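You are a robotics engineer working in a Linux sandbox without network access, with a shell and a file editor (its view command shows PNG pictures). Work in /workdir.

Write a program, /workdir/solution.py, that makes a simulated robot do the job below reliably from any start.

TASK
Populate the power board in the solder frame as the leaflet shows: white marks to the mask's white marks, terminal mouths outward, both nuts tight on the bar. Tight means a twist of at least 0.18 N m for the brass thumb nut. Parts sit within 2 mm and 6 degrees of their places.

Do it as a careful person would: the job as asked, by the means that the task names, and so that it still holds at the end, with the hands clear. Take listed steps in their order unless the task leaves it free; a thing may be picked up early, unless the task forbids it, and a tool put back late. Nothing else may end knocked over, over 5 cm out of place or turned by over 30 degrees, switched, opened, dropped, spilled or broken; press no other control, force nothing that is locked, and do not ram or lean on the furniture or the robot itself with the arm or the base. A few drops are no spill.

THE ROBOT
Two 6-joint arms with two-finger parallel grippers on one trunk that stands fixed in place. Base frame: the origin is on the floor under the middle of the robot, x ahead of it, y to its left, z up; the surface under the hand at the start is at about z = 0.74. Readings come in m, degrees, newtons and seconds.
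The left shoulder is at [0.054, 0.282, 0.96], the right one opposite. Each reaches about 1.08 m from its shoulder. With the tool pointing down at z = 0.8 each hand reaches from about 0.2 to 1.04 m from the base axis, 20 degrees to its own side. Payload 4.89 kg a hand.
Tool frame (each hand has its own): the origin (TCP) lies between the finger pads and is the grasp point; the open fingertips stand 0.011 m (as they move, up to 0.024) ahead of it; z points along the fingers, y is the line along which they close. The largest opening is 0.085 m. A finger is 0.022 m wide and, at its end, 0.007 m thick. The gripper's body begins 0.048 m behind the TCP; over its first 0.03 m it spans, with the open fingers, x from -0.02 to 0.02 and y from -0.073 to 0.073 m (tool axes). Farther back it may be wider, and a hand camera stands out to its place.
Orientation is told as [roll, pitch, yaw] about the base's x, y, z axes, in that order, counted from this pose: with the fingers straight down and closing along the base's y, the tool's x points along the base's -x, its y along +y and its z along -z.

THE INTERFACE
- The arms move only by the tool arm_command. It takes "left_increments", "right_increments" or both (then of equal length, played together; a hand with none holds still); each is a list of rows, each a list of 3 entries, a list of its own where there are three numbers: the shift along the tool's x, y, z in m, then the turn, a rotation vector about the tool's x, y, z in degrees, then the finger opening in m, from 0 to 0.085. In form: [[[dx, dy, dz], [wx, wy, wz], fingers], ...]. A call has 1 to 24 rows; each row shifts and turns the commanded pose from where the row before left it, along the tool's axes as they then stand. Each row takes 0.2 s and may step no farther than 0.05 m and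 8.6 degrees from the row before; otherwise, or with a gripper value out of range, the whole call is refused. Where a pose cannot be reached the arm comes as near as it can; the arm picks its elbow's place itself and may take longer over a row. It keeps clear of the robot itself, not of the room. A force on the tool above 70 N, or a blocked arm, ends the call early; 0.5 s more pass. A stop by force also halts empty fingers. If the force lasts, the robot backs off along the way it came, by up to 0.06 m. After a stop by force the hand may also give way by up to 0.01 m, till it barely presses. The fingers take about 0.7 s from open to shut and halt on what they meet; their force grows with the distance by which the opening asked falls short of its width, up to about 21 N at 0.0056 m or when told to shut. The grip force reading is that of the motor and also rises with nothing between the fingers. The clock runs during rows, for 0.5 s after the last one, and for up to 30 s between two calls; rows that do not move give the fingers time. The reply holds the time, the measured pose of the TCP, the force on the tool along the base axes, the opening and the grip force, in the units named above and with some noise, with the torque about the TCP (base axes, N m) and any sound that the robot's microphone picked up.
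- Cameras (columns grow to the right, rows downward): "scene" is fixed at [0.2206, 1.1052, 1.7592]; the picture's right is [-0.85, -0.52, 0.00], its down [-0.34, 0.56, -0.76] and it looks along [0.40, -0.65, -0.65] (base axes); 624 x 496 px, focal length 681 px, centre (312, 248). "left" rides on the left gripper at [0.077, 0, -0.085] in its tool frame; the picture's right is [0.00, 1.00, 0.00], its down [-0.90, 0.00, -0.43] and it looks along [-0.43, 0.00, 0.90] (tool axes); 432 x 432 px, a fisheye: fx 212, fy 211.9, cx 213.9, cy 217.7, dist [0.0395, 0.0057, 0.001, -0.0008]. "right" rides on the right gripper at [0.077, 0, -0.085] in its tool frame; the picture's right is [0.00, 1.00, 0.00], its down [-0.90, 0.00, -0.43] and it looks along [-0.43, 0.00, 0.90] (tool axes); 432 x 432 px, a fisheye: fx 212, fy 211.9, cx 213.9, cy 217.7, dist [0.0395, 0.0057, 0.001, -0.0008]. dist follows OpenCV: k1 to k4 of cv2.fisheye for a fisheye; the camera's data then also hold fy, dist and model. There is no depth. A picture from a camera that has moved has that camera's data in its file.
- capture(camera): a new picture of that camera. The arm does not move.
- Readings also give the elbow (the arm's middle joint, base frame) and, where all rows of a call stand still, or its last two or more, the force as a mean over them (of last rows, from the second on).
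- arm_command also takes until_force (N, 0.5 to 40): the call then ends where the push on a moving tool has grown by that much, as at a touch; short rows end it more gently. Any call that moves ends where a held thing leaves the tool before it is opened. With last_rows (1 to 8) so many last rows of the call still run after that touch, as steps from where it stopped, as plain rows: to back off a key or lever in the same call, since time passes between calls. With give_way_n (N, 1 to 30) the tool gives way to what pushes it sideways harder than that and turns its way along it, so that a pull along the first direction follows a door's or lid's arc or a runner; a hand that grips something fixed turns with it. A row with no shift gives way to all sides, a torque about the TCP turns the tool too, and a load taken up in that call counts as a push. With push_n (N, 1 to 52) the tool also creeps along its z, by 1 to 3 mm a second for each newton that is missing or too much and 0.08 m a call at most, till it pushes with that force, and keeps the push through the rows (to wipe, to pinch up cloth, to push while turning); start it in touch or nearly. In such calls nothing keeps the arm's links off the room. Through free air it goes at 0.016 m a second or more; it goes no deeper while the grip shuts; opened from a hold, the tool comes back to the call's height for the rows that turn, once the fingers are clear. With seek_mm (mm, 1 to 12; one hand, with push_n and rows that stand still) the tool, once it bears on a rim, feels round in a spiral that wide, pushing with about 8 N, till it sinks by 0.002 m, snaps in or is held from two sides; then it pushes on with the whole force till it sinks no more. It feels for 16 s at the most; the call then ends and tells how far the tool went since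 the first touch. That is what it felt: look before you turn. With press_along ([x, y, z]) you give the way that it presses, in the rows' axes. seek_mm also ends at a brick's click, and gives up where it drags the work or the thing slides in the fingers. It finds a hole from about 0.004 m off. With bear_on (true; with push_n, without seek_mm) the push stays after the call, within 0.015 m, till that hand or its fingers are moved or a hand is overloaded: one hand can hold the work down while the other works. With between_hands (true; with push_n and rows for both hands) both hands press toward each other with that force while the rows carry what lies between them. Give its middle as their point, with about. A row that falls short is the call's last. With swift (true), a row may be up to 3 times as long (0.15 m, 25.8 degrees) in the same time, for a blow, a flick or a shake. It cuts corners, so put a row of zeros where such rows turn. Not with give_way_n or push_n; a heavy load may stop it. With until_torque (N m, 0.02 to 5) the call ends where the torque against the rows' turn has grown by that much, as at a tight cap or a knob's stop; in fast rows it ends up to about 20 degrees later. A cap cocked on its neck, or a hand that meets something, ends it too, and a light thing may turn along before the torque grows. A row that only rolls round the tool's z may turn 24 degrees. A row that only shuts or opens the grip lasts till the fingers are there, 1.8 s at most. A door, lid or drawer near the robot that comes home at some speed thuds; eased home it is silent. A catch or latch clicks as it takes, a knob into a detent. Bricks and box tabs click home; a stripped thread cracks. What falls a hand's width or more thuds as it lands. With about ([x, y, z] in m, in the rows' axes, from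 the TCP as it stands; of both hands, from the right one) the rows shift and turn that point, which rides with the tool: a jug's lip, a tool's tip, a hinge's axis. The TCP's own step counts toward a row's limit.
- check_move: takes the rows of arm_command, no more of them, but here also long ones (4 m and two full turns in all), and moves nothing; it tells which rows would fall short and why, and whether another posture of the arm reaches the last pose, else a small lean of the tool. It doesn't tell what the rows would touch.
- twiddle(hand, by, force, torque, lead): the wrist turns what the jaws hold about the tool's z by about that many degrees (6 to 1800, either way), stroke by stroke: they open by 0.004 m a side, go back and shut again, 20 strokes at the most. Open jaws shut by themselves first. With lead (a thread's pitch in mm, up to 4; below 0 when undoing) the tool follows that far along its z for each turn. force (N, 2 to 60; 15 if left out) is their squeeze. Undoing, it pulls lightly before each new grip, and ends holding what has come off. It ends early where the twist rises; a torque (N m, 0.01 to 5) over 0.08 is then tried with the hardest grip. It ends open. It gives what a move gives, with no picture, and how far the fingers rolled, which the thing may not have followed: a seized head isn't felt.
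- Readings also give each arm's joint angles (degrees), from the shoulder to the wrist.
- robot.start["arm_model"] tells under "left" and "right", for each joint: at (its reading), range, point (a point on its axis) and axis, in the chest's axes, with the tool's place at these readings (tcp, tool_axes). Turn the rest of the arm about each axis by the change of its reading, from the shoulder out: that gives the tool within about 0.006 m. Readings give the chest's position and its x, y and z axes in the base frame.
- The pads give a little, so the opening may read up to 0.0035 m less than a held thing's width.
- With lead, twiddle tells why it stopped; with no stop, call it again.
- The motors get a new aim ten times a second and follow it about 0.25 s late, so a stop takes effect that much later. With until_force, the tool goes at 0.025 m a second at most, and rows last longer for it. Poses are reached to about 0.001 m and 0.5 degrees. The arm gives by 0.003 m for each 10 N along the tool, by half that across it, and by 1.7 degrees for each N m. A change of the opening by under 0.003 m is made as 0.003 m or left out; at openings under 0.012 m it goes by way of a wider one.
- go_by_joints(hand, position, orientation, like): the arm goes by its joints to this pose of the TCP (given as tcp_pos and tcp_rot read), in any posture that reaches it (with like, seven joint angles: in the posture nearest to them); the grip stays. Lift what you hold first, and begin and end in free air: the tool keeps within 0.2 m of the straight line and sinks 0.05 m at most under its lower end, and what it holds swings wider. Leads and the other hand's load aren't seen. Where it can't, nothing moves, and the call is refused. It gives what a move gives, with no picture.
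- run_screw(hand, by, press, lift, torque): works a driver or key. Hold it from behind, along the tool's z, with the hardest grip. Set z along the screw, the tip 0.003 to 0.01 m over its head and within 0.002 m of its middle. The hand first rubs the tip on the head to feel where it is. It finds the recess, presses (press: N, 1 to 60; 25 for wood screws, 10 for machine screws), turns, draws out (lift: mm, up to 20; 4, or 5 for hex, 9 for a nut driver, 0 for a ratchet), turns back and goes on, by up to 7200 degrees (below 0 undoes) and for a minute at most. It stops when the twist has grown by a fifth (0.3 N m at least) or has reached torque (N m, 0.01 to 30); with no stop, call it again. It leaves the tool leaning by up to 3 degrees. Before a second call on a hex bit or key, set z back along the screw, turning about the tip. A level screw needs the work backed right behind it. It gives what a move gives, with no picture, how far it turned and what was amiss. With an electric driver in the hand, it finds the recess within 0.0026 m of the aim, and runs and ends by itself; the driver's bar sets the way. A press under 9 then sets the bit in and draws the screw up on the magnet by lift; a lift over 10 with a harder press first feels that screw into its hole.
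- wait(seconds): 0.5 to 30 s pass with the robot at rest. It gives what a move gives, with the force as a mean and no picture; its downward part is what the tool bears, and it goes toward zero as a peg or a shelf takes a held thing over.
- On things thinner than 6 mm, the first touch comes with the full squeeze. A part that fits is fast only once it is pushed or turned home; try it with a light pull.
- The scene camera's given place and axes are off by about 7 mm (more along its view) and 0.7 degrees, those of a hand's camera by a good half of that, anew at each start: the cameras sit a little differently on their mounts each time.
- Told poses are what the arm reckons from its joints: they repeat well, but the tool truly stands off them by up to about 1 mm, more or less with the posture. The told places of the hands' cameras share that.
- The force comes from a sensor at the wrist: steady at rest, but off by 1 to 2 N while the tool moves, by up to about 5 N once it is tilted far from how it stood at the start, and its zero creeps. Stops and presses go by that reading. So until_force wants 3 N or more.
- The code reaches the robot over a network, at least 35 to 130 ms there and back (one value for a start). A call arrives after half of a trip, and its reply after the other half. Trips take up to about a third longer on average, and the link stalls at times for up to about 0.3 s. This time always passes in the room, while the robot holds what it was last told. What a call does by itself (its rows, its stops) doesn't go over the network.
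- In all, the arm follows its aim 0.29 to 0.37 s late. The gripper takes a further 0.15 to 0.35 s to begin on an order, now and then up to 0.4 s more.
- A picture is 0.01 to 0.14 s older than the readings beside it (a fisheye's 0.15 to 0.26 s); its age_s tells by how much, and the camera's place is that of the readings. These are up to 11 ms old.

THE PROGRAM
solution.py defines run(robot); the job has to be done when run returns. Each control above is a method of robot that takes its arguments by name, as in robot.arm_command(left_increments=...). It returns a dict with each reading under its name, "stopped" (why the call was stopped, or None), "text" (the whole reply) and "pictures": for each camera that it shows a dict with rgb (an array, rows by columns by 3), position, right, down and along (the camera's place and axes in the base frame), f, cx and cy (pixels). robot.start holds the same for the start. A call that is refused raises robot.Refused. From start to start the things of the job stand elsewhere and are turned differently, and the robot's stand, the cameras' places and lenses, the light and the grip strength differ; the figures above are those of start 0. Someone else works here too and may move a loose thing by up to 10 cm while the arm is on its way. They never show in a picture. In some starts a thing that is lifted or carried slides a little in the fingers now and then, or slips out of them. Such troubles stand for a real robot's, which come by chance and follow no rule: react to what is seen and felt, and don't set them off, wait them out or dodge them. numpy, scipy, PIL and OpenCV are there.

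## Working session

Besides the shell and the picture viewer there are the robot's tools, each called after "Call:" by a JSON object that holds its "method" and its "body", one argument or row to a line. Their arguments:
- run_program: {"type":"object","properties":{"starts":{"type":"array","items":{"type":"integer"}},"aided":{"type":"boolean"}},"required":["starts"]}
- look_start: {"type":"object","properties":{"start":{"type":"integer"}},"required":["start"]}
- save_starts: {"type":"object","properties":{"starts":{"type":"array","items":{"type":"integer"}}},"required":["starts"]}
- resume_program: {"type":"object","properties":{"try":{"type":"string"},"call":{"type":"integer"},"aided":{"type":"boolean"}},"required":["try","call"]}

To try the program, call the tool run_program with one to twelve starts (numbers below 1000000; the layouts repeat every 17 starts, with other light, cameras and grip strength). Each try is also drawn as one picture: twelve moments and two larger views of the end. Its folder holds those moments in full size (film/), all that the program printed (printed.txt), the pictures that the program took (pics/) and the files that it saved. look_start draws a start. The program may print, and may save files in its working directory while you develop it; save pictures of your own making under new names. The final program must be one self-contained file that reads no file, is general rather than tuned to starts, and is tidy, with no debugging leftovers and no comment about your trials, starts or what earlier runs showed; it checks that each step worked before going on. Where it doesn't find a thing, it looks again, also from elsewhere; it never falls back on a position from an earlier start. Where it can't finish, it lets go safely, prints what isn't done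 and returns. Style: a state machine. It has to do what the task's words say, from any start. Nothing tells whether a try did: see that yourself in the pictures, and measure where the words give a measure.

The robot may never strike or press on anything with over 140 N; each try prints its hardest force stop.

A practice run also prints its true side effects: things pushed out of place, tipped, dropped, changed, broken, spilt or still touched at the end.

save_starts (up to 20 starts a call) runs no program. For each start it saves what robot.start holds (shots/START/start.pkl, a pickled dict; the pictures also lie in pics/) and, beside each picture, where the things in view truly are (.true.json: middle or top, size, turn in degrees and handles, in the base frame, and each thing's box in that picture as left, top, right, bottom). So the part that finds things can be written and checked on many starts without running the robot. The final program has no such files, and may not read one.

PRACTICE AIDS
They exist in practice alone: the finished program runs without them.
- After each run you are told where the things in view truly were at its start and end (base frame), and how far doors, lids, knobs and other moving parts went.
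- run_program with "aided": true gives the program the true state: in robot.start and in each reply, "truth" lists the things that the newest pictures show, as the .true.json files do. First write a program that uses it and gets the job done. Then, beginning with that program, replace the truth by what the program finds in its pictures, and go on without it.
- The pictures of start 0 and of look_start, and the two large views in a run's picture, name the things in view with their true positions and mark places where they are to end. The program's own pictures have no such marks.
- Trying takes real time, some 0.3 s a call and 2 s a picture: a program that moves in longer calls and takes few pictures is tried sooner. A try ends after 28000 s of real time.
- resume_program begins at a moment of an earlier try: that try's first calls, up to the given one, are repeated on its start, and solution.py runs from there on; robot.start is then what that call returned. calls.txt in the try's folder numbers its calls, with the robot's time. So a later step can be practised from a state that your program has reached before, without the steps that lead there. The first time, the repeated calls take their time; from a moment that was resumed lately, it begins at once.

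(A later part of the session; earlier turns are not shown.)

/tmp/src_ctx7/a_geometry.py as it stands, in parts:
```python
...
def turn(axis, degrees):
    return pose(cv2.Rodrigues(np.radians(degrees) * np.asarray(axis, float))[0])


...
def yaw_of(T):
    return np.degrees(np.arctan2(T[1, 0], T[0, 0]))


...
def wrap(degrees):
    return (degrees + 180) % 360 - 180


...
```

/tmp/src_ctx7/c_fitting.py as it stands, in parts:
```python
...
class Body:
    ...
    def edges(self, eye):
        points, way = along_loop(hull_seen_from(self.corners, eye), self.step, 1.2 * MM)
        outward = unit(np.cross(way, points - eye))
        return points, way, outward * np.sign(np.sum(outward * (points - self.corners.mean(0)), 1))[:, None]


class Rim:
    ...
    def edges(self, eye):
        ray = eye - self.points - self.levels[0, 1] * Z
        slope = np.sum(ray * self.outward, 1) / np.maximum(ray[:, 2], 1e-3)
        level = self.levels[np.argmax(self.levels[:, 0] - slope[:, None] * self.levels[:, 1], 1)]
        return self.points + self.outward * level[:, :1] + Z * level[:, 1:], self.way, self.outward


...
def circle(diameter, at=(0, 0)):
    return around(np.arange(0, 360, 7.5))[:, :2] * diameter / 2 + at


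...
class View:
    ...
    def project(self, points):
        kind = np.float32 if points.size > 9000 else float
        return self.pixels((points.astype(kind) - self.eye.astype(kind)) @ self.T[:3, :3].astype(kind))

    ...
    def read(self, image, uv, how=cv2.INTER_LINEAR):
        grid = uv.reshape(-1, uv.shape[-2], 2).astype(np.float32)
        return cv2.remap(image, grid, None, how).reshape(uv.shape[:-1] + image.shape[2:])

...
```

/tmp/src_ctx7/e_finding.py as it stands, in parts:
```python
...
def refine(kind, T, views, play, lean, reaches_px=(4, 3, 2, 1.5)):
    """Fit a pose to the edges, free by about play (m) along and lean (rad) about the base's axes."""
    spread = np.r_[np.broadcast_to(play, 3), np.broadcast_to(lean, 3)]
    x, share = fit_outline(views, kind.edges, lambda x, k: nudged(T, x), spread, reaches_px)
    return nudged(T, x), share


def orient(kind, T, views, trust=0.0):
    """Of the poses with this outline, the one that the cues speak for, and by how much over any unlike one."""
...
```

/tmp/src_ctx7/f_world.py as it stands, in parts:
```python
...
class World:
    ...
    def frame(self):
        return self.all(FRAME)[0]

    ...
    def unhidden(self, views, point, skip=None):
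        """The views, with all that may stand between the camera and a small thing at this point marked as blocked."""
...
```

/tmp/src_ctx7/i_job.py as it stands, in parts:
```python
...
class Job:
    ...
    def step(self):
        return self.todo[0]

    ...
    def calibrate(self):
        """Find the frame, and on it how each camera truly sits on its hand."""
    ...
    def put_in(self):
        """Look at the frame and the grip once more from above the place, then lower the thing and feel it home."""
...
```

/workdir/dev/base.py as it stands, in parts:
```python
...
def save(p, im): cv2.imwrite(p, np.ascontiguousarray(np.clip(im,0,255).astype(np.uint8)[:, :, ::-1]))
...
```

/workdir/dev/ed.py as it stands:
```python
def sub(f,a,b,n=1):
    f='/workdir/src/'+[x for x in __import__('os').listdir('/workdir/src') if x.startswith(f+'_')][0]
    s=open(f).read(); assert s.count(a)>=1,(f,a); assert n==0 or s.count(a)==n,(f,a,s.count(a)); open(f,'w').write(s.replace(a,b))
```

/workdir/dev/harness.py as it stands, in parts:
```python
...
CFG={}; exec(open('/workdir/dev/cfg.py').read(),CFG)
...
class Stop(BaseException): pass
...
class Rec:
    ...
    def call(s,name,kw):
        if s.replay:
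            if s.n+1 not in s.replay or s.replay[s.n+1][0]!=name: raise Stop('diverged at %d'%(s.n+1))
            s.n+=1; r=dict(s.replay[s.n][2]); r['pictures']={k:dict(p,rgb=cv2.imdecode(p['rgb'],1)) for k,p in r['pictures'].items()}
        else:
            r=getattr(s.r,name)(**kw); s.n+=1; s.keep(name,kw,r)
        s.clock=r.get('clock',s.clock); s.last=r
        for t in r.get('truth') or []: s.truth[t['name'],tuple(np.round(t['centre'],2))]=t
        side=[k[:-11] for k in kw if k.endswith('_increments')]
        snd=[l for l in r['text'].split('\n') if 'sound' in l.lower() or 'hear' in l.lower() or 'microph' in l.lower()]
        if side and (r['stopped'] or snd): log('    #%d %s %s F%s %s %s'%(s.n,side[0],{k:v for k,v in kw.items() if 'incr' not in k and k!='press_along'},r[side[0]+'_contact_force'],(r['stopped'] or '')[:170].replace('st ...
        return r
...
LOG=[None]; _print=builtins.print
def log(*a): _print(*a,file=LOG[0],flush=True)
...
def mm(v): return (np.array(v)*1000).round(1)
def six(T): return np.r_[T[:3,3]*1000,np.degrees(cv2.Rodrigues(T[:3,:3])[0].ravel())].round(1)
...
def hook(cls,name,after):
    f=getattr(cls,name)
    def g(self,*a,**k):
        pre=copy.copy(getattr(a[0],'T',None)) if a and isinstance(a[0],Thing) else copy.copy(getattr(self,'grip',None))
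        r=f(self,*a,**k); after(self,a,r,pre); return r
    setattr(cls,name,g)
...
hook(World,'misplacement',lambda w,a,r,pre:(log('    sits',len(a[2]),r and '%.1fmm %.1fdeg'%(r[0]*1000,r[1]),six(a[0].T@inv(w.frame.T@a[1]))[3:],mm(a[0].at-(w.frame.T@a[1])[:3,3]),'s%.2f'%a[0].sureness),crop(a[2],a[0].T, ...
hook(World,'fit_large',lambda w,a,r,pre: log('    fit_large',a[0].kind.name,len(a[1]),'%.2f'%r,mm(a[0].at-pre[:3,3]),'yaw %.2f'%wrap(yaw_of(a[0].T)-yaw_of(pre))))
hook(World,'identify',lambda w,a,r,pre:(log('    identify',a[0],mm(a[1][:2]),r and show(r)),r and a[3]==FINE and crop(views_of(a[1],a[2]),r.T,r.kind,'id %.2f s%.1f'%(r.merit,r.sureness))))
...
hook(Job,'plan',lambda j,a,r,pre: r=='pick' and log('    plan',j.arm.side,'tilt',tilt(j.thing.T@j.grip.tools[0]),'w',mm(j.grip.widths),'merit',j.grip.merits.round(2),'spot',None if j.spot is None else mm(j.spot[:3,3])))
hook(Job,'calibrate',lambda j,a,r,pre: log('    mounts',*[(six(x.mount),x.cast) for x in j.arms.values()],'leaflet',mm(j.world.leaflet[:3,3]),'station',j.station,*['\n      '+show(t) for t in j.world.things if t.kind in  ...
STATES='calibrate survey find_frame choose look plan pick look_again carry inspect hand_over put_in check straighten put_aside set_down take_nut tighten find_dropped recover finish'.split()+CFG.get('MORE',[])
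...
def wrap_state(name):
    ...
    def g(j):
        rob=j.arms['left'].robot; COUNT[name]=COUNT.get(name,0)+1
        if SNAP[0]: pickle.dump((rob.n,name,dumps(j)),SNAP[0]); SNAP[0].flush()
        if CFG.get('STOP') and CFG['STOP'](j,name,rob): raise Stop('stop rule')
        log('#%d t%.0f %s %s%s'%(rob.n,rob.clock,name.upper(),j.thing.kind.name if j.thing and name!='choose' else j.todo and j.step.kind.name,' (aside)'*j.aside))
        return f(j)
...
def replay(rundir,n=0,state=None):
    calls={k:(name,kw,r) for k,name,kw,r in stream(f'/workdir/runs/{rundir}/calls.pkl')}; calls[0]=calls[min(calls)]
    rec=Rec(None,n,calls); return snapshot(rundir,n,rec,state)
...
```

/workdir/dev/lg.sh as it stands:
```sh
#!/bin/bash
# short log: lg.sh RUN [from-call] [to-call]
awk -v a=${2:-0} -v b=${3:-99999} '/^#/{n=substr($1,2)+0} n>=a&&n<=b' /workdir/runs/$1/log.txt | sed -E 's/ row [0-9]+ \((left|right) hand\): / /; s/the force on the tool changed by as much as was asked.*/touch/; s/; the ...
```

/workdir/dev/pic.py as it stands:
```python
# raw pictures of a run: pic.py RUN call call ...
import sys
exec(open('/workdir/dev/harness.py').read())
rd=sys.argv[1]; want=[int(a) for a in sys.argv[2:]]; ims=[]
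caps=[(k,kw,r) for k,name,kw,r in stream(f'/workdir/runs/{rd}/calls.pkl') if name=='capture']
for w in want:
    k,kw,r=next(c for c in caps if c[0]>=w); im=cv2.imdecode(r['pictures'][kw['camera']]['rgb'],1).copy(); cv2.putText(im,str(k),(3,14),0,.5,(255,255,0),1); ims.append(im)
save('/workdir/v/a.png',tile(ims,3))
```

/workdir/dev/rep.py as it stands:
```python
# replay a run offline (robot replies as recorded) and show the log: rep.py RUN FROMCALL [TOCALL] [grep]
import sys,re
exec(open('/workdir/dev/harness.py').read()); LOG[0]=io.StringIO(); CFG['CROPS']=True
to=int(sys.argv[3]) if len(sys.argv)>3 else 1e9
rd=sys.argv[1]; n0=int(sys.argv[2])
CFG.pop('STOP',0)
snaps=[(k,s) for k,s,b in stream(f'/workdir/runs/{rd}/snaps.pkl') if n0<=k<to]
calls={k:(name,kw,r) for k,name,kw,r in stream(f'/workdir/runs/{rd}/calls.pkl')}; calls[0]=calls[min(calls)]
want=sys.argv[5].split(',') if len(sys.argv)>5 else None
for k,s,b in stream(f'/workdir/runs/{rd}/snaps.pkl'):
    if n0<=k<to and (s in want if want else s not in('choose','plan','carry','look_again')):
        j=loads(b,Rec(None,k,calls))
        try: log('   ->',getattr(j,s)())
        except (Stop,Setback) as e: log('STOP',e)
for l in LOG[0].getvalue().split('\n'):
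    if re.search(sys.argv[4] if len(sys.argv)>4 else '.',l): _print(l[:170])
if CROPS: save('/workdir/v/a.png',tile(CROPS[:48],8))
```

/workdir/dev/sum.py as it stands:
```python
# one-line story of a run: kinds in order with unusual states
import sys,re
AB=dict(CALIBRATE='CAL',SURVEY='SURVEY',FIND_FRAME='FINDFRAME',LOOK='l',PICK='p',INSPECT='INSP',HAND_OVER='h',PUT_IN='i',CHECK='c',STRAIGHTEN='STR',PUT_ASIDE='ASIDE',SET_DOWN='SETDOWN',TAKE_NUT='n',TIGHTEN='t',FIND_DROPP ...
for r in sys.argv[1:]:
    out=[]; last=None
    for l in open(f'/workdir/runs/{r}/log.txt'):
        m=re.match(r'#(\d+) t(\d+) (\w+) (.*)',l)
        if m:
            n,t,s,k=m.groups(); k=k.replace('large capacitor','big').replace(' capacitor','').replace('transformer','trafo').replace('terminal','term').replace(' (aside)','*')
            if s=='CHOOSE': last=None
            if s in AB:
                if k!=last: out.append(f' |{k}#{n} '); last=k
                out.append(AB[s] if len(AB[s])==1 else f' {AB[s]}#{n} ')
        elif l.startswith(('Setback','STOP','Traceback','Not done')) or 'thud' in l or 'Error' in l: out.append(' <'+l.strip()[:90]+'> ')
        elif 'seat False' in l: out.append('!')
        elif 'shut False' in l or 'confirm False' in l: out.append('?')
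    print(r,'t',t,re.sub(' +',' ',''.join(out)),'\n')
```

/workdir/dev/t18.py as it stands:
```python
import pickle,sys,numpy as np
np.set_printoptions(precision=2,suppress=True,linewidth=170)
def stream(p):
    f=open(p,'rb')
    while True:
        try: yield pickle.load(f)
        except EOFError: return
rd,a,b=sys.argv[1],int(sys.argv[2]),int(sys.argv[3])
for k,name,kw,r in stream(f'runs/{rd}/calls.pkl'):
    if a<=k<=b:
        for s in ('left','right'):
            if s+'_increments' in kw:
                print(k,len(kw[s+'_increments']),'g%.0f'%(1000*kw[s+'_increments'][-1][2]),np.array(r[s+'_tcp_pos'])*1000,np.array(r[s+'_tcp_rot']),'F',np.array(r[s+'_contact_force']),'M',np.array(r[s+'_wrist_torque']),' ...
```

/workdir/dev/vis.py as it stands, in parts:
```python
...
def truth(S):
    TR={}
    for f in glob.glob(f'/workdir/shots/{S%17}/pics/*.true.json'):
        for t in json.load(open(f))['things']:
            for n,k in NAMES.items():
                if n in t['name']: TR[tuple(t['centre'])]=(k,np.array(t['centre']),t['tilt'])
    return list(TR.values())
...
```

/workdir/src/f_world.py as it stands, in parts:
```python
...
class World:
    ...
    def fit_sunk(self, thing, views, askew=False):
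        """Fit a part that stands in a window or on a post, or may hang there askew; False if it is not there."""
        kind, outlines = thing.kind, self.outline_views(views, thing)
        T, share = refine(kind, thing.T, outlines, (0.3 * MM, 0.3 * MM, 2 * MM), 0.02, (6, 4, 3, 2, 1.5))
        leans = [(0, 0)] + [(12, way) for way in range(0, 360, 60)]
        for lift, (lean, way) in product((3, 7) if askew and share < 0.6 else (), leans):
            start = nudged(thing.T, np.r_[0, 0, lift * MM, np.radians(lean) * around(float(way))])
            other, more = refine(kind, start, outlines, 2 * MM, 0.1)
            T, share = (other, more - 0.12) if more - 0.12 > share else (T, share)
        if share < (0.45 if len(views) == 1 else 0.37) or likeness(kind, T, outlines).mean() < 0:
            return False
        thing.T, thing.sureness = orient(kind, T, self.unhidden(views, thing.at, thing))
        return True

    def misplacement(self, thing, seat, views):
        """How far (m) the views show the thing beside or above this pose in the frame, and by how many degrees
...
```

```bash
cd /workdir; python3 - <<'E'
exec(open('dev/ed.py').read())
sub('f','''        thing.T, thing.sureness = orient(kind, T, self.unhidden(views, thing.at, thing))
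        return True

    def misplacement''','''        thing.T, thing.sureness = (T, 9.0) if kind is NUT else orient(kind, T, self.unhidden(views, thing.at, thing))
        return True

    def misplacement''')
s=open('dev/harness.py').read()
s=s.replace("""        for t in r.get('truth') or []: s.truth[t['name'],tuple(np.round(t['centre'],2))]=t
""","""        if name=='capture' and r.get('truth'): s.truth=r['truth']
""")
s=s.replace("""hook(World,'fit_large',""","""def h_truth(w,a,r,pre):
    tr=ROB[0].truth if ROB[0] else None
    if tr and a[0].kind in PARTS:
        t=min(tr,key=lambda t:np.linalg.norm(np.array(t['centre'])[:2]-a[0].at[:2])); g=w.frame.T@a[1]
        log('    TRUE',t['name'],mm(np.array(t['centre'])-g[:3,3]),'yaw-goal %.1f'%wrap(t['yaw']-yaw_of(g)),'tilt',t['tilt'])
ROB=[None]
hook(World,'misplacement',h_truth)
hook(World,'fit_large',""")
s=s.replace("""        if CFG.get('STOP') and CFG['STOP'](j,name,rob): raise Stop('stop rule')
""","""        ROB[0]=rob
        if CFG.get('STOP') and CFG['STOP'](j,name,rob): raise Stop('stop rule')
        if CFG.get('SKIP') and name in('choose','look','look_again') and j.todo and j.step.tries>CFG['SKIP'] and not any(a.held for a in j.arms.values()):
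            log('STOP SKIPPED',j.step.kind.name)
            if j.step.kind in LARGE: raise Stop('stuck')
            j.todo.pop(0); j.surveys=1; return 'choose'
""")
open('dev/harness.py','w').write(s)
E
cat > dev/cfg.py <<'E'
CROPS=True
SKIP=6
STOP=lambda j,name,rob: j.setbacks>6 or rob.clock>2900
E
cat > dev/build.sh <<'E'
#!/bin/bash
# build.sh [out]: the self-contained program
cd /workdir; python3 - "$@" <<'P'
import glob,re,sys
parts=[open(f).read().strip('\n') for f in sorted(glob.glob('src/[a-z]_*.py'))]
open(sys.argv[1] if len(sys.argv)>1 else 'solution.py','w').write('\n\n\n'.join(parts)+'\n')
P
E
chmod +x dev/build.sh; dev/build.sh /tmp/sol.py; python3 -m pyflakes /tmp/sol.py 2>&1 | head; awk 'length>120' /tmp/sol.py | wc -l; cat solution.py; python3 dev/rep.py 021_start6 1000 1030 'sits|->|STOP|Error|TRUE' check
```

```text
python3.13: No module named pyflakes
14
exec(open('/workdir/dev/harness.py').read())
    sits 1 0.7mm 0.4deg [-0.2 -0.3 -0. ] [-0.1  0.7 -2.3] s9.00
   -> choose
```

```bash
cd /workdir; time python3 dev/vis.py 'survey' '.' 021_start4 2>&1 | cut -c1-400; cat > dev/t23.py <<'E'
# replay calibrate with the present code
import sys
exec(open('/workdir/dev/harness.py').read()); LOG[0]=io.StringIO(); CFG.pop('STOP',0)
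for rd in sys.argv[1:]:
    j=replay(rd,0,'calibrate'); t=time.time()
    try: print_=j.calibrate()
    except (Stop,Setback) as e: print_=str(e)
    _print(rd,print_,'%.0fs'%(time.time()-t),[(t.kind.name[:4],round(t.merit,2)) for t in j.world.things])
E
python3 dev/t23.py 021_start0 021_start6 | cut -c1-500
```

```text
1_4 225 survey -> choose | trans~ m1.21 s0.5 ERR[ 0. -5.  2.] | nut~ m1.55 s0.1 new | nut~ m1.52 s0.0 new | large~ m0.97 s0.0 new | relay~ m1.13 s0.3 ERR[0. 3. 0.] | termi~ m1.17 s0.0 ERR[-3.  0.  4.] | termi~ m1.13 s0.0 ERR[-1. -2.  7.] | missing large,large,choke n=12
021_start0 choose 41s [('fram', 1.0), ('foam', 1.0), ('foam', 1.0), ('bar', 1.0), ('mask', 1.0), ('boar', 1.0), ('film', np.float64(1.26)), ('film', np.float64(1.31)), ('purp', np.float64(1.01)), ('purp', np.float64(1.25)), ('tran', np.float64(1.79)), ('nut', np.float64(1.46)), ('nut', np.float64(1.69)), ('larg', np.float64(1.41)), ('rela', np.float64(1.11)), ('chok', np.float64(1.18)), ('larg', np.float64(1.46)), ('rela', np.float64(1.26)), ('term', np.float64(1.71)), ('term', np.float64(1.29))
021_start6 choose 39s [('fram', 1.0), ('foam', 1.0), ('foam', 1.0), ('bar', 1.0), ('mask', 1.0), ('boar', 1.0), ('film', np.float64(1.7)), ('film', np.float64(1.53)), ('purp', np.float64(1.51)), ('purp', np.float64(1.4)), ('tran', np.float64(1.41)), ('nut', np.float64(1.69)), ('nut', np.float64(1.75)), ('larg', np.float64(1.77)), ('rela', np.float64(1.29)), ('chok', np.float64(1.29)), ('rela', np.float64(1.55)), ('larg', np.float64(1.31)), ('term', np.float64(1.23)), ('term', np.float64(1.46))]
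real	0m22.921s
user	0m23.100s
sys	0m0.777s
```

Call:
{"method": "run_program", "body": {
  "starts": [7,8,9,10,11,4],
  "aided": true
}}

```text
start 7: the program ran to its end; ended at 1217 s after 559 calls; force stops 0; side effects: pb small capacitor is still touched; picture: runs/023_start7/film.png
truly, at the start (base frame, m): solder frame middle [0.872, 0.061, 0.769], turned -86.0 degrees; blue transformer middle [0.608, 0.38, 0.756], turned 166.0 degrees; large black capacitor middle [0.632, 0.254, 0.752], turned 17.0 degrees; large black capacitor middle [0.639, -0.089, 0.753], turned 13.0 degrees; upright copper choke middle [0.627, -0.237, 0.748], turned 130.0 degrees; red film capacitor middle [0.598, -0.282, 0.746], turned 136.0 degrees; red film capacitor middle [0.649, 0.215, 0.746], turned 24.0 degrees; purple capacitor middle [0.684, -0.273, 0.763], turned -120.0 degrees; purple capacitor middle [0.731, 0.514, 0.749], turned -43.0 degrees; black relay middle [0.633, 0.175, 0.753], turned 28.0 degrees; black relay middle [0.674, 0.024, 0.753], turned -137.0 degrees; grey terminal block middle [0.941, 0.274, 0.747], turned -178.0 degrees; grey terminal block middle [0.709, -0.404, 0.747], turned 36.0 degrees; bare power board middle [0.925, 0.434, 0.757], turned 128.0 degrees; brown placement mask middle [0.929, -0.362, 0.757], turned -164.0 degrees; blue hold-down bar middle [0.738, 0.084, 0.747], turned -97.0 degrees
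truly, at the end (base frame, m): solder frame middle [0.872, 0.061, 0.769], turned -86.0 degrees; blue transformer middle [0.866, 0.131, 0.762], turned -86.0 degrees; large black capacitor middle [0.909, 0.143, 0.766], turned 6.0 degrees; large black capacitor middle [0.911, 0.106, 0.766], turned 4.0 degrees; upright copper choke middle [0.918, 0.021, 0.763], turned 94.0 degrees; red film capacitor middle [0.92, -0.016, 0.759], turned -86.0 degrees; purple capacitor middle [0.69, 0.171, 0.841], turned 19.0 degrees; black relay middle [0.688, 0.027, 0.753], turned -112.0 degrees; grey terminal block middle [0.941, 0.274, 0.747], turned -178.0 degrees; grey terminal block middle [0.709, -0.404, 0.747], turned 36.0 degrees; bare power board middle [0.872, 0.061, 0.765], turned -86.0 degrees; brown placement mask middle [0.871, 0.061, 0.77], turned -86.0 degrees; blue hold-down bar middle [0.742, 0.085, 0.747], turned -97.0 degrees; brass thumb nut middle [0.72, 0.082, 0.748], turned 73.0 degrees; brass thumb nut middle [0.705, 0.062, 0.748], turned -136.0 degrees; foam parts tray middle [0.64, 0.171, 0.763], turned -154.0 degrees
left ['purple capacitor', 'purple capacitor', 'terminal', 'terminal', 'relay', 'relay', 'bar', 'nut', 'nut'] setbacks 7 {'look_again': 3, 'inspect': 6, 'hand_over': 7, 'set_down': 7, 'put_aside': 7} real 1332 cpu 214

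start 8: the program ran to its end; ended at 1716 s after 829 calls; force stops 0; side effects: none; picture: runs/023_start8/film.png
truly, at the start (base frame, m): solder frame middle [0.845, 0.05, 0.769], turned -90.0 degrees; blue transformer middle [0.725, 0.519, 0.756], turned 13.0 degrees; large black capacitor middle [0.755, 0.481, 0.753], turned -75.0 degrees; large black capacitor middle [0.629, -0.091, 0.753], turned -166.0 degrees; upright copper choke middle [0.622, -0.171, 0.757], turned -2.0 degrees; red film capacitor middle [0.633, 0.166, 0.746], turned -178.0 degrees; red film capacitor middle [0.606, 0.46, 0.746], turned -77.0 degrees; purple capacitor middle [0.637, -0.316, 0.749], turned 169.0 degrees; purple capacitor middle [0.621, 0.019, 0.749], turned -86.0 degrees; black relay middle [0.917, 0.25, 0.753], turned 133.0 degrees; black relay middle [0.631, -0.047, 0.753], turned -25.0 degrees; grey terminal block middle [0.863, 0.276, 0.747], turned 133.0 degrees; grey terminal block middle [0.69, -0.395, 0.747], turned 166.0 degrees; bare power board middle [0.921, 0.424, 0.757], turned 76.0 degrees; brown placement mask middle [0.944, -0.327, 0.757], turned 128.0 degrees; blue hold-down bar middle [0.704, 0.052, 0.747], turned -99.0 degrees
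truly, at the end (base frame, m): solder frame middle [0.845, 0.05, 0.769], turned -90.0 degrees; blue transformer middle [0.845, 0.12, 0.762], turned -90.0 degrees; large black capacitor middle [0.888, 0.129, 0.766], turned 0.0 degrees; large black capacitor middle [0.888, 0.093, 0.766], turned -2.0 degrees; upright copper choke middle [0.887, 0.006, 0.763], turned -90.0 degrees; red film capacitor middle [0.887, -0.031, 0.759], turned -90.0 degrees; red film capacitor middle [0.845, 0.08, 0.759], turned 0.0 degrees; purple capacitor middle [0.845, 0.012, 0.762], turned 90.0 degrees; purple capacitor middle [0.844, -0.026, 0.762], turned 1.0 degrees; black relay middle [0.8, 0.025, 0.759], turned -90.0 degrees; black relay middle [0.801, 0.076, 0.759], turned -90.0 degrees; grey terminal block middle [0.801, -0.025, 0.759], turned -90.0 degrees; grey terminal block middle [0.801, 0.125, 0.759], turned -90.0 degrees; bare power board middle [0.845, 0.05, 0.765], turned -90.0 degrees; brown placement mask middle [0.845, 0.05, 0.77], turned -90.0 degrees; blue hold-down bar middle [0.801, 0.049, 0.78], turned -90.0 degrees
left [] setbacks 0 {'hand_over': 8, 'inspect': 1, 'put_aside': 1, 'look_again': 2, 'straighten': 1} real 2405 cpu 230

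start 9: the program ran to its end; ended at 266 s after 126 calls; force stops 0; side effects: pb mask is still touched; picture: runs/023_start9/film.png
truly, at the start (base frame, m): solder frame middle [0.867, 0.106, 0.769], turned -75.0 degrees; blue transformer middle [0.898, 0.316, 0.756], turned -160.0 degrees; large black capacitor middle [0.636, 0.401, 0.752], turned 164.0 degrees; large black capacitor middle [0.694, -0.068, 0.753], turned -2.0 degrees; upright copper choke middle [0.629, -0.177, 0.757], turned 98.0 degrees; red film capacitor middle [0.625, 0.057, 0.746], turned 15.0 degrees; red film capacitor middle [0.686, 0.535, 0.746], turned 149.0 degrees; purple capacitor middle [0.673, -0.299, 0.749], turned 154.0 degrees; purple capacitor middle [0.605, 0.233, 0.749], turned 120.0 degrees; black relay middle [0.807, 0.308, 0.753], turned -152.0 degrees; black relay middle [0.734, -0.334, 0.753], turned 179.0 degrees; grey terminal block middle [0.766, 0.59, 0.747], turned 109.0 degrees; grey terminal block middle [0.808, -0.179, 0.747], turned 56.0 degrees; bare power board middle [0.959, 0.472, 0.757], turned 90.0 degrees; brown placement mask middle [0.943, -0.237, 0.757], turned 2.0 degrees; blue hold-down bar middle [0.712, 0.123, 0.747], turned -91.0 degrees
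truly, at the end (base frame, m): solder frame middle [0.867, 0.106, 0.769], turned -75.0 degrees; blue transformer middle [0.898, 0.316, 0.756], turned -160.0 degrees; large black capacitor middle [0.636, 0.401, 0.752], turned 164.0 degrees; large black capacitor middle [0.694, -0.068, 0.753], turned -2.0 degrees; upright copper choke middle [0.629, -0.177, 0.757], turned 98.0 degrees; red film capacitor middle [0.625, 0.057, 0.746], turned 15.0 degrees; red film capacitor middle [0.686, 0.535, 0.746], turned 149.0 degrees; purple capacitor middle [0.673, -0.299, 0.749], turned 154.0 degrees; purple capacitor middle [0.605, 0.233, 0.749], turned 120.0 degrees; black relay middle [0.807, 0.308, 0.753], turned -152.0 degrees; black relay middle [0.734, -0.334, 0.753], turned 179.0 degrees; grey terminal block middle [0.766, 0.59, 0.747], turned 109.0 degrees; grey terminal block middle [0.808, -0.179, 0.747], turned 56.0 degrees; bare power board middle [0.867, 0.106, 0.765], turned -75.0 degrees; brown placement mask middle [0.779, -0.059, 0.945], turned -80.0 degrees; blue hold-down bar middle [0.712, 0.123, 0.747], turned -91.0 degrees
left ['mask', 'choke', 'large capacitor', 'large capacitor', 'film capacitor', 'film capacitor', 'transformer', 'purple capacitor', 'purple capacitor', 'terminal', 'terminal', 'relay', 'relay', 'bar', 'nut', 'nut'] setbacks 7 {'find_frame': 1} real 407 cpu 87

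start 10: the program ran to its end; ended at 1820 s after 859 calls; force stops 0; side effects: none; picture: runs/023_start10/film.png
truly, at the start (base frame, m): solder frame middle [0.894, 0.09, 0.769], turned -90.0 degrees; blue transformer middle [0.695, 0.421, 0.758], turned 10.0 degrees; large black capacitor middle [0.693, 0.509, 0.753], turned 146.0 degrees; large black capacitor middle [0.837, -0.315, 0.755], turned -95.0 degrees; upright copper choke middle [0.673, -0.166, 0.757], turned -72.0 degrees; red film capacitor middle [0.729, 0.082, 0.746], turned -127.0 degrees; red film capacitor middle [0.674, 0.295, 0.746], turned 17.0 degrees; purple capacitor middle [1.017, 0.016, 0.749], turned 170.0 degrees; purple capacitor middle [0.728, 0.194, 0.749], turned -19.0 degrees; black relay middle [0.904, 0.396, 0.753], turned 140.0 degrees; black relay middle [0.75, -0.32, 0.753], turned 21.0 degrees; grey terminal block middle [0.763, 0.499, 0.747], turned -33.0 degrees; grey terminal block middle [0.673, -0.275, 0.747], turned 172.0 degrees; bare power board middle [1.091, 0.489, 0.757], turned 143.0 degrees; brown placement mask middle [0.932, -0.249, 0.757], turned -99.0 degrees; blue hold-down bar middle [0.782, 0.063, 0.747], turned -92.0 degrees
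truly, at the end (base frame, m): solder frame middle [0.893, 0.09, 0.769], turned -90.0 degrees; blue transformer middle [0.893, 0.16, 0.762], turned -90.0 degrees; large black capacitor middle [0.936, 0.17, 0.766], turned -3.0 degrees; large black capacitor middle [0.936, 0.133, 0.766], turned 4.0 degrees; upright copper choke middle [0.936, 0.047, 0.763], turned -90.0 degrees; red film capacitor middle [0.893, 0.12, 0.759], turned 0.0 degrees; red film capacitor middle [0.936, 0.01, 0.759], turned -90.0 degrees; purple capacitor middle [0.893, 0.052, 0.762], turned 91.0 degrees; purple capacitor middle [0.893, 0.014, 0.762], turned -1.0 degrees; black relay middle [0.848, 0.064, 0.759], turned -90.0 degrees; black relay middle [0.849, 0.116, 0.759], turned -90.0 degrees; grey terminal block middle [0.849, 0.015, 0.759], turned -89.0 degrees; grey terminal block middle [0.849, 0.165, 0.759], turned -90.0 degrees; bare power board middle [0.893, 0.09, 0.765], turned -90.0 degrees; brown placement mask middle [0.893, 0.09, 0.77], turned -90.0 degrees; blue hold-down bar middle [0.848, 0.09, 0.78], turned -90.0 degrees
left [] setbacks 0 {'put_aside': 5, 'look_again': 4, 'hand_over': 9, 'set_down': 2} real 2291 cpu 269

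start 11: the program ran to its end; ended at 2374 s after 1088 calls; force stops 0; side effects: pb tray tipped; pb tray on the floor; picture: runs/023_start11/film.png
truly, at the start (base frame, m): solder frame middle [0.895, 0.186, 0.769], turned 87.0 degrees; blue transformer middle [0.771, 0.534, 0.763], turned 83.0 degrees; large black capacitor middle [0.633, 0.43, 0.752], turned 87.0 degrees; large black capacitor middle [0.65, 0.029, 0.753], turned 23.0 degrees; upright copper choke middle [0.666, -0.253, 0.753], turned 54.0 degrees; red film capacitor middle [0.614, -0.201, 0.746], turned -52.0 degrees; red film capacitor middle [0.768, 0.157, 0.746], turned 163.0 degrees; purple capacitor middle [0.729, -0.278, 0.749], turned -50.0 degrees; purple capacitor middle [0.654, 0.59, 0.749], turned -55.0 degrees; black relay middle [0.626, 0.512, 0.753], turned 13.0 degrees; black relay middle [0.863, -0.027, 0.753], turned 108.0 degrees; grey terminal block middle [0.622, 0.348, 0.747], turned -11.0 degrees; grey terminal block middle [0.754, 0.035, 0.747], turned -136.0 degrees; bare power board middle [0.941, 0.547, 0.757], turned 8.0 degrees; brown placement mask middle [0.93, -0.272, 0.757], turned -123.0 degrees; blue hold-down bar middle [0.71, 0.15, 0.747], turned -90.0 degrees
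truly, at the end (base frame, m): solder frame middle [0.894, 0.186, 0.769], turned 86.0 degrees; blue transformer middle [0.89, 0.116, 0.762], turned 86.0 degrees; large black capacitor middle [0.846, 0.108, 0.766], turned 178.0 degrees; large black capacitor middle [0.848, 0.145, 0.766], turned 178.0 degrees; upright copper choke middle [0.854, 0.231, 0.763], turned -94.0 degrees; red film capacitor middle [0.856, 0.268, 0.759], turned -94.0 degrees; red film capacitor middle [0.892, 0.155, 0.759], turned 176.0 degrees; purple capacitor middle [0.896, 0.224, 0.762], turned -96.0 degrees; purple capacitor middle [0.898, 0.261, 0.762], turned 176.0 degrees; black relay middle [0.939, 0.208, 0.759], turned 86.0 degrees; black relay middle [0.936, 0.157, 0.759], turned 86.0 degrees; grey terminal block middle [0.942, 0.258, 0.759], turned 86.0 degrees; grey terminal block middle [0.933, 0.108, 0.759], turned 86.0 degrees; bare power board middle [0.894, 0.185, 0.765], turned 86.0 degrees; brown placement mask middle [0.894, 0.185, 0.77], turned 86.0 degrees; blue hold-down bar middle [0.938, 0.183, 0.78], turned -93.0 degrees
left [] setbacks 0 {'put_aside': 4, 'look_again': 5, 'hand_over': 13, 'straighten': 2, 'inspect': 3, 'set_down': 2} real 3118 cpu 269

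start 4: the program ran to its end; ended at 1261 s after 606 calls; force stops 0; side effects: pb small capacitor is still touched; picture: runs/023_start4/film.png
truly, at the start (base frame, m): solder frame middle [0.895, 0.15, 0.769], turned -90.0 degrees; blue transformer middle [1.045, 0.265, 0.756], turned 60.0 degrees; large black capacitor middle [1.021, 0.341, 0.752], turned 162.0 degrees; large black capacitor middle [0.678, -0.159, 0.753], turned 24.0 degrees; upright copper choke middle [0.854, -0.178, 0.757], turned -78.0 degrees; red film capacitor middle [0.857, -0.064, 0.746], turned -127.0 degrees; red film capacitor middle [0.654, 0.375, 0.746], turned -160.0 degrees; purple capacitor middle [1.03, -0.005, 0.749], turned -6.0 degrees; purple capacitor middle [0.678, 0.097, 0.749], turned -52.0 degrees; black relay middle [0.698, 0.287, 0.753], turned 91.0 degrees; black relay middle [0.797, -0.224, 0.76], turned 158.0 degrees; grey terminal block middle [0.662, 0.441, 0.747], turned 17.0 degrees; grey terminal block middle [0.659, -0.071, 0.747], turned -41.0 degrees; bare power board middle [0.969, 0.483, 0.757], turned -74.0 degrees; brown placement mask middle [0.994, -0.165, 0.757], turned -118.0 degrees; blue hold-down bar middle [0.767, 0.177, 0.747], turned -90.0 degrees
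truly, at the end (base frame, m): solder frame middle [0.895, 0.15, 0.769], turned -90.0 degrees; blue transformer middle [0.894, 0.22, 0.762], turned -90.0 degrees; large black capacitor middle [0.938, 0.192, 0.766], turned 0.0 degrees; large black capacitor middle [0.938, 0.229, 0.766], turned 2.0 degrees; upright copper choke middle [0.937, 0.106, 0.763], turned -90.0 degrees; red film capacitor middle [0.937, 0.069, 0.759], turned -90.0 degrees; red film capacitor middle [0.894, 0.18, 0.759], turned 0.0 degrees; purple capacitor middle [0.677, -0.02, 0.814], turned 60.0 degrees; purple capacitor middle [0.894, 0.111, 0.762], turned 89.0 degrees; black relay middle [0.698, 0.287, 0.753], turned 91.0 degrees; black relay middle [0.797, -0.224, 0.761], turned 158.0 degrees; grey terminal block middle [0.662, 0.441, 0.747], turned 17.0 degrees; grey terminal block middle [0.659, -0.071, 0.747], turned -41.0 degrees; bare power board middle [0.895, 0.15, 0.765], turned -90.0 degrees; brown placement mask middle [0.895, 0.149, 0.77], turned -90.0 degrees; blue hold-down bar middle [0.767, 0.177, 0.747], turned -90.0 degrees
left ['purple capacitor', 'terminal', 'terminal', 'relay', 'relay', 'bar', 'nut', 'nut'] setbacks 7 {'find_dropped': 1, 'put_aside': 8, 'look_again': 3, 'hand_over': 5, 'straighten': 4, 'set_down': 5} real 1458 cpu 210
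```

```bash
cd /workdir; python3 dev/sum.py 023_start{7,8,9,10,11,4}; dev/lg.sh 023_start9 70
```

```text
023_start7 t 1199  |board#0 CAL#0 |board#51 lpiclpiclp?lpic |mask#133 lpic |choke#154 lp INSP#169 hi INSP#193 i INSP#203 ic |big#220 lphic |big#268 lphic |film#312 lphic |film#356 l |film#364 l |film#372 l |film#380 l |film#388 l |film#396 l <STOP SKIPPED film capacitor> |trafo#404 lpic |purple#428 lph INSP#465 h INSP#483 h INSP#502 SETDOWN#510 ASIDE#510 <Setback in state put_aside: the spot is not free> RECOVER#516 SETDOWN#517 ASIDE#517 <Setback in state put_aside: the spot is not free> RECOVER#523 SETDOWN#524 ASIDE#524 <Setback in state put_aside: the spot is not free> RECOVER#530 SETDOWN#531 ASIDE#531 <Setback in state put_aside: the spot is not free> RECOVER#537 SETDOWN#538 ASIDE#538 <Setback in state put_aside: the spot is not free> RECOVER#544 SETDOWN#545 ASIDE#545 <Setback in state put_aside: the spot is not free> RECOVER#551 SETDOWN#552 ASIDE#552 <Setback in state put_aside: the spot is not free> <STOP stop rule>  

023_start8 t 1712  |board#0 CAL#0 |board#52 lpic |mask#74 lpic |choke#97 lpic |big#128 lphic |big#171 lphic |film#213 lphic |film#252 lphii INSP#286 ic |trafo#311 lpic |purple#335 lp ASIDE#353 lphiclpic |purple#444 lphic STR#495 c |term#507 lphic |term#558 lphic |relay#601 lpic |relay#626 lpic |bar#650 lpic |nut#677 lpiinttc |nut#749 lpinttttc |nut#828 FINISH#828  

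023_start9 t 264  |board#0 CAL#0 |board#51 lpic |mask#73 lpi! FINDFRAME#93 i <Setback in state put_in: the arm fell short> RECOVER#102 i <Setback in state put_in: the arm fell short> RECOVER#107 i <Setback in state put_in: the arm fell short> RECOVER#112 i <Setback in state put_in: the arm fell short> RECOVER#117 i <Setback in state put_in: the arm fell short> RECOVER#120 i <Setback in state put_in: the arm fell short> RECOVER#123 i <Setback in state put_in: the arm fell short> <STOP stop rule>  

023_start10 t 1813  |board#0 CAL#0 |board#51 lp ASIDE#64 lpic |mask#91 l |big*#98 lp ASIDE#113 |mask#119 lpic |choke#140 lpic |big#164 lphic |big#209 lphic |film#259 lph SETDOWN#281 ASIDE#281 lphic |film#333 lphic |trafo#370 lpic |purple#392 lp ASIDE#419 lphic |purple#477 lphic |term#529 lphic |term#571 lphic |relay#612 lp SETDOWN#628 ASIDE#628 lpic |relay#657 lpic |bar#680 lpic |nut#707 lpintttc |nut#783 lpinttc |nut#857 FINISH#857  

023_start11 t 2369  |board#0 CAL#0 |board#51 lpic |mask#77 lp ASIDE#91 lpic |choke#120 l |choke#128 lphic |big#171 lphic STR#221 c |big#235 lphic STR#290 c |film#305 lphic |film#350 lphic |trafo#393 lph <#420 right {} F[1.3, 1.6, -0.5] ['heard: thud']> INSP#424 hh? INSP#450 SETDOWN#458 ASIDE#458 lpic |purple#489 lphic |purple#541 lp ASIDE#557 lphic |term#606 lphiclpic |term#677 lph SETDOWN#717 ASIDE#717 lphic |relay#767 lpic |relay#793 lpi INSP#811 ic |bar#827 lpic |nut#853 lpintttttttttttc |nut#1020 lpintc |nut#1087 FINISH#1087  

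023_start4 t 1248  |board#0 CAL#0 |board#51 lpi <Setback in state put_in: the board slipped out> DROPPED#65 |board#72 lpic |mask#93 lpic |choke#123 lpic |big#148 lp ASIDE#164 lphic STR#215 c |big#227 lphic STR#284 c |film#296 lphic |film#340 lphic |trafo#380 lp ASIDE#396 lpic |purple#425 lphiclpic STR#516 c STR#528 c |purple#540 lp ASIDE#565 <Setback in state put_aside: the spot is not free> RECOVER#571 SETDOWN#572 ASIDE#572 <Setback in state put_aside: the spot is not free> RECOVER#578 SETDOWN#579 ASIDE#579 <Setback in state put_aside: the spot is not free> RECOVER#585 SETDOWN#586 ASIDE#586 <Setback in state put_aside: the spot is not free> RECOVER#592 SETDOWN#593 ASIDE#593 <Setback in state put_aside: the spot is not free> RECOVER#599 SETDOWN#600 ASIDE#600 <Setback in state put_aside: the spot is not free> <STOP stop rule>  

#72 t166 CHECK board
 fit_large frame 1 0.97 [-0.2 -0.2 0.8] yaw -0.09
 sits 1 1.3mm 0.4deg [-0.1 0.4 0.] [0.1 -1.3 -1.5] s9.00
#73 t166 LOOK mask
 fit_large mask 3 0.65 [0. 0.9 -0.3] yaw 0.04
 identify grey [806. -176.] terminal@[809. -184. 755.] z[0.45 -0.77 0.46] x[0.75 0.6 0.28] m1.13 s0.1
 plan right tilt 20 w [20.] merit [1.5] spot None
#80 t183 PICK mask
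 confirm True [0.4 1.1 -0.1]
 feel short -0.3
 shut True gap 19.5 width 20.0 F [0.2 0.8 0.9]
 fit_grip right 1 share 0.72 move [0.8 -0.3 -0.2] [-0.1 0. 0.1] gap 19.5
#88 t209 PUT_IN mask
 fit_grip right 1 share 0.59 move [0.2 0. 0.] [-0. 0. 0.] gap 19.5
 feel short 31.2
 seat False off [1.6 -0.4 29.7] F [0.5 0.9 -3.4] tilt 20
#93 t218 FIND_FRAME mask
 fit_large frame 3 0.82 [0.6 -0.1 0.7] yaw 0.11
#100 t235 PUT_IN mask
Setback in state put_in: the arm fell short
#102 t240 RECOVER mask
#105 t244 PUT_IN mask
Setback in state put_in: the arm fell short
#107 t246 RECOVER mask
#110 t250 PUT_IN mask
Setback in state put_in: the arm fell short
#112 t252 RECOVER mask
#115 t256 PUT_IN mask
Setback in state put_in: the arm fell short
#117 t258 RECOVER mask
#118 t258 PUT_IN mask
Setback in state put_in: the arm fell short
#120 t260 RECOVER mask
#121 t261 PUT_IN mask
Setback in state put_in: the arm fell short
#123 t263 RECOVER mask
#124 t264 PUT_IN mask
Setback in state put_in: the arm fell short
STOP stop rule
```

```bash
cd /workdir; python3 dev/pic.py 023_start9 74 77 79 87 89 95; python3 dev/t18.py 023_start9 84 112
```

```text
84 1 g32 [ 938.9 -253.6  804.5] [ -0.1 -19.8  77.2] F [0.4 0.7 0.6] M [-0.11  0.04  0.01] 32.1 
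85 11 g32 [ 941.3 -244.   778.1] [ -0.1 -19.8  77.2] F [0.  0.9 0.5] M [-0.12  0.    0.  ] 32.1 
86 2 g0 [ 941.3 -244.   778.2] [ -0.1 -19.9  76.7] F [0.2 0.8 0.9] M [-0.12  0.13  0.06] 19.5 
87 7 g0 [ 941.  -244.7  849.9] [  0.2 -20.   77. ] F [ 0.4  1.3 -2.1] M [-0.16  0.04  0.  ] 19.5 
89 14 g0 [858.3 106.2 849.6] [  0.  -19.8  -1.3] F [ 0.2  0.5 -3.2] M [-0.06 -0.02 -0.03] 19.5 
91 1 g0 [859.  105.9 843.1] [ -0.5 -20.1  -1.2] F [ 0.2  0.2 -2.5] M [-0.01  0.02  0.01] 19.5 
92 16 g0 [859.7 105.7 820.7] [ -0.4 -20.1  -1.2] F [ 0.5  0.9 -3.4] M [-0.12  0.03 -0.03] 19.5 S
93 5 g0 [858.6 105.8 849. ] [ -0.5 -20.1  -1.2] F [-0.4  0.5 -3.5] M [-0.07 -0.12 -0.03] 19.5 
94 18 g0 [ 550.1 -480.8  997.9] [ 0.2 -0.2  0.1] F [-0.2  0.1 -2. ] M [-0.01 -0.03  0.  ] 19.5 
95 19 g85 [878.7 125.3 843.4] [  -0.3  -20.1 -119.8] F [-0.4  0.2 -0.5] M [-0.06 -0.03  0.1 ] 85.2 
97 17 g85 [844.6 114.1 843.2] [ -0.1 -20.3 -19.9] F [-0.2  0.5 -0.4] M [-0.11 -0.1  -0.04] 85.2 
99 17 g85 [862.1  82.2 843.3] [  0.3 -20.2  79.8] F [-1.4  0.3  0.5] M [-0.04 -0.16 -0.12] 85.2 
101 20 g0 [774.9 -53.4 889.3] [ -3.6 -14.   -0.2] F [-0.2 -0.1 -2.8] M [ 0.01 -0.06  0.01] 19.5 
102 7 g0 [775.  -53.9 889.5] [ -3.6 -14.   -0.2] F [ 0.1 -0.4 -2.7] M [ 0.05 -0.01  0.02] 19.5 
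103 2 g85 [862.2  82.4 843.4] [  0.3 -20.1  79.8] F [-1.3  0.4  0. ] M [-0.04 -0.16 -0.12] 85.2 
104 6 g85 [862.2  82.4 843.3] [  0.3 -20.1  79.8] F [-1.2  0.2  0.4] M [-0.02 -0.13 -0.1 ] 85.2 
105 5 g0 [774.6 -54.8 913.3] [ -3.9 -13.9  -0.2] F [ 0.   0.  -4.8] M [-0.27  0.01 -0.04] 19.5 
106 7 g0 [774.6 -54.8 913.2] [ -3.9 -13.9  -0.2] F [-0.2  0.  -4.9] M [-0.29 -0.02 -0.05] 19.5 
107 7 g0 [774.6 -54.8 913.3] [ -3.9 -13.9  -0.2] F [ 0.  -0.2 -4.9] M [-0.27  0.02 -0.04] 19.5 
108 2 g85 [862.1  82.2 843.7] [  0.4 -20.1  79.7] F [-1.   0.8  1.4] M [-0.03 -0.07 -0.13] 85.2 
109 6 g85 [862.1  82.2 843.7] [  0.4 -20.1  79.7] F [-0.9  0.7  1.6] M [-0.03 -0.05 -0.13] 85.2 
110 5 g0 [773.7 -55.4 937.9] [ -5.4 -13.3   0. ] F [-0.2 -3.3 -9.5] M [-0.82  0.28 -0.07] 20.4 
111 8 g0 [773.7 -55.4 938. ] [ -5.4 -13.3   0. ] F [-0.1 -3.2 -9.3] M [-0.83  0.3  -0.07] 20.4 
112 7 g0 [773.7 -55.4 938.1] [ -5.4 -13.4   0. ] F [-0.3 -3.2 -9.5] M [-0.82  0.25 -0.07] 20.4 
```

View /workdir/v/a.png

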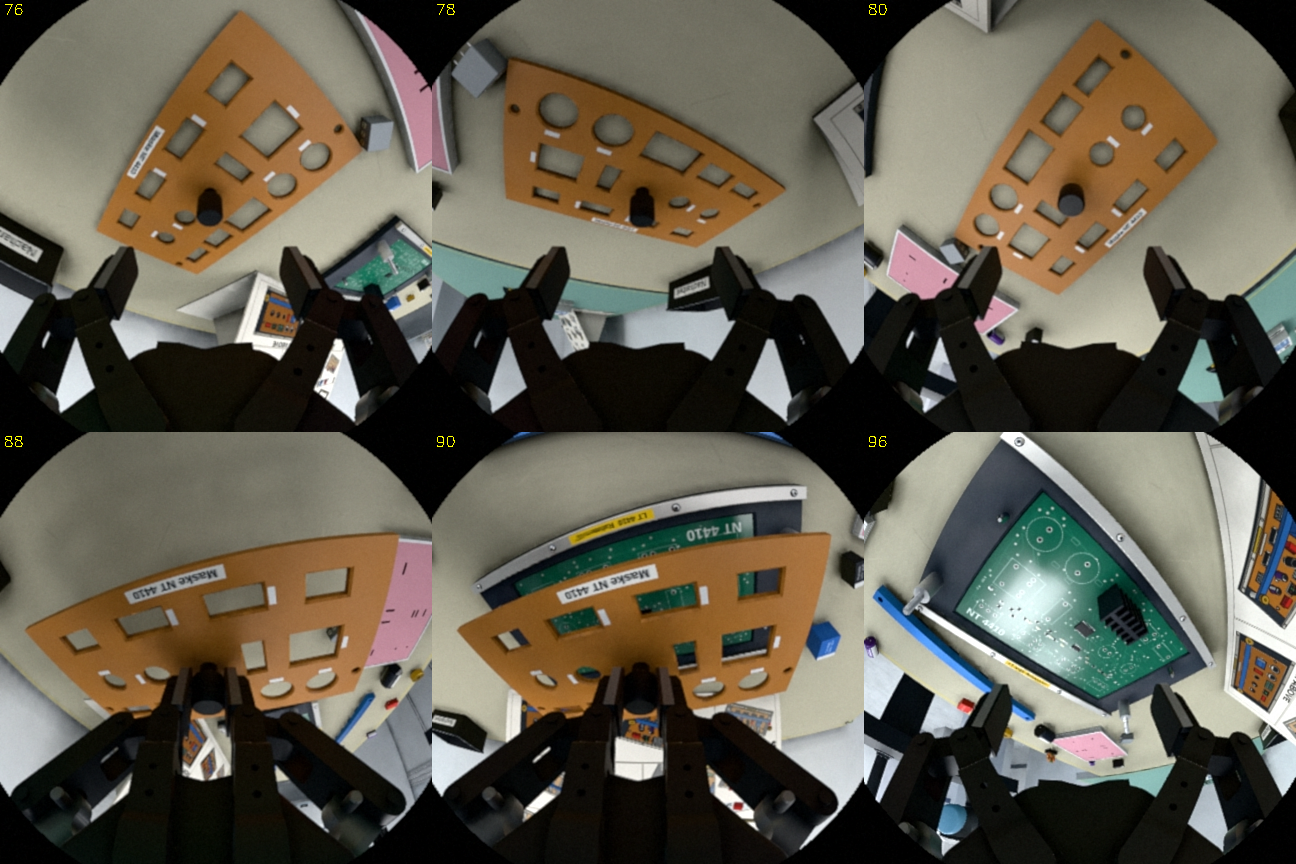

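```bash
cd /workdir; cat > dev/t24.py <<'E'
import sys
exec(open('/workdir/dev/harness.py').read()); LOG[0]=io.StringIO(); CFG.pop('STOP',0)
rd,n=sys.argv[1],int(sys.argv[2])
j=replay(rd,n,'put_in'); a=j.arm; G=[]
f=Arm.fit_grip
def g(self,views,**k): G.append((views,self.T.copy(),self.grip.copy())); return f(self,views,**k)
Arm.fit_grip=g
try: j.put_in()
except (Stop,Setback) as e: pass
views,T,grip=G[0]; v=views[0]; ims=[]
for yaw in (0,-3,3,-6,6):
    P,share=refine(a.held.kind,T@grip@turn(Z,yaw),[v],0.002,(0.02,0.02,0.05),(6,4,3,2,1.5))
    _print(yaw,round(share,2),six(P@inv(T@grip))[3:],mm(P[:3,3]-(T@grip)[:3,3]))
im=np.clip(cv2.resize(v.rgb,None,fx=2.5,fy=2.5,interpolation=cv2.INTER_CUBIC),0,255).astype(np.uint8)
P=T@grip
for p in a.held.kind.edges:
    for q in v.project(put(P,p.edges(put(inv(P),v.eye))[0])): cv2.circle(im,(int((q[0]+.5)*2.5),int((q[1]+.5)*2.5)),1,(0,255,0),-1)
save('/workdir/v/a.png',im[200:850])
E
python3 dev/t24.py 023_start9 88
```

```text
0 0.61 [-0.  -0.4 -0.2] [-0.1  0.4  0.3]
-3 0.6 [-0.  -0.5 -0.2] [-0.1  0.4  0.3]
3 0.6 [-0.  -0.4 -0.2] [-0.1  0.4  0.3]
-6 0.61 [-0.  -0.4 -0.2] [-0.1  0.4  0.3]
6 0.61 [-0.  -0.4 -0.2] [-0.1  0.4  0.3]
```

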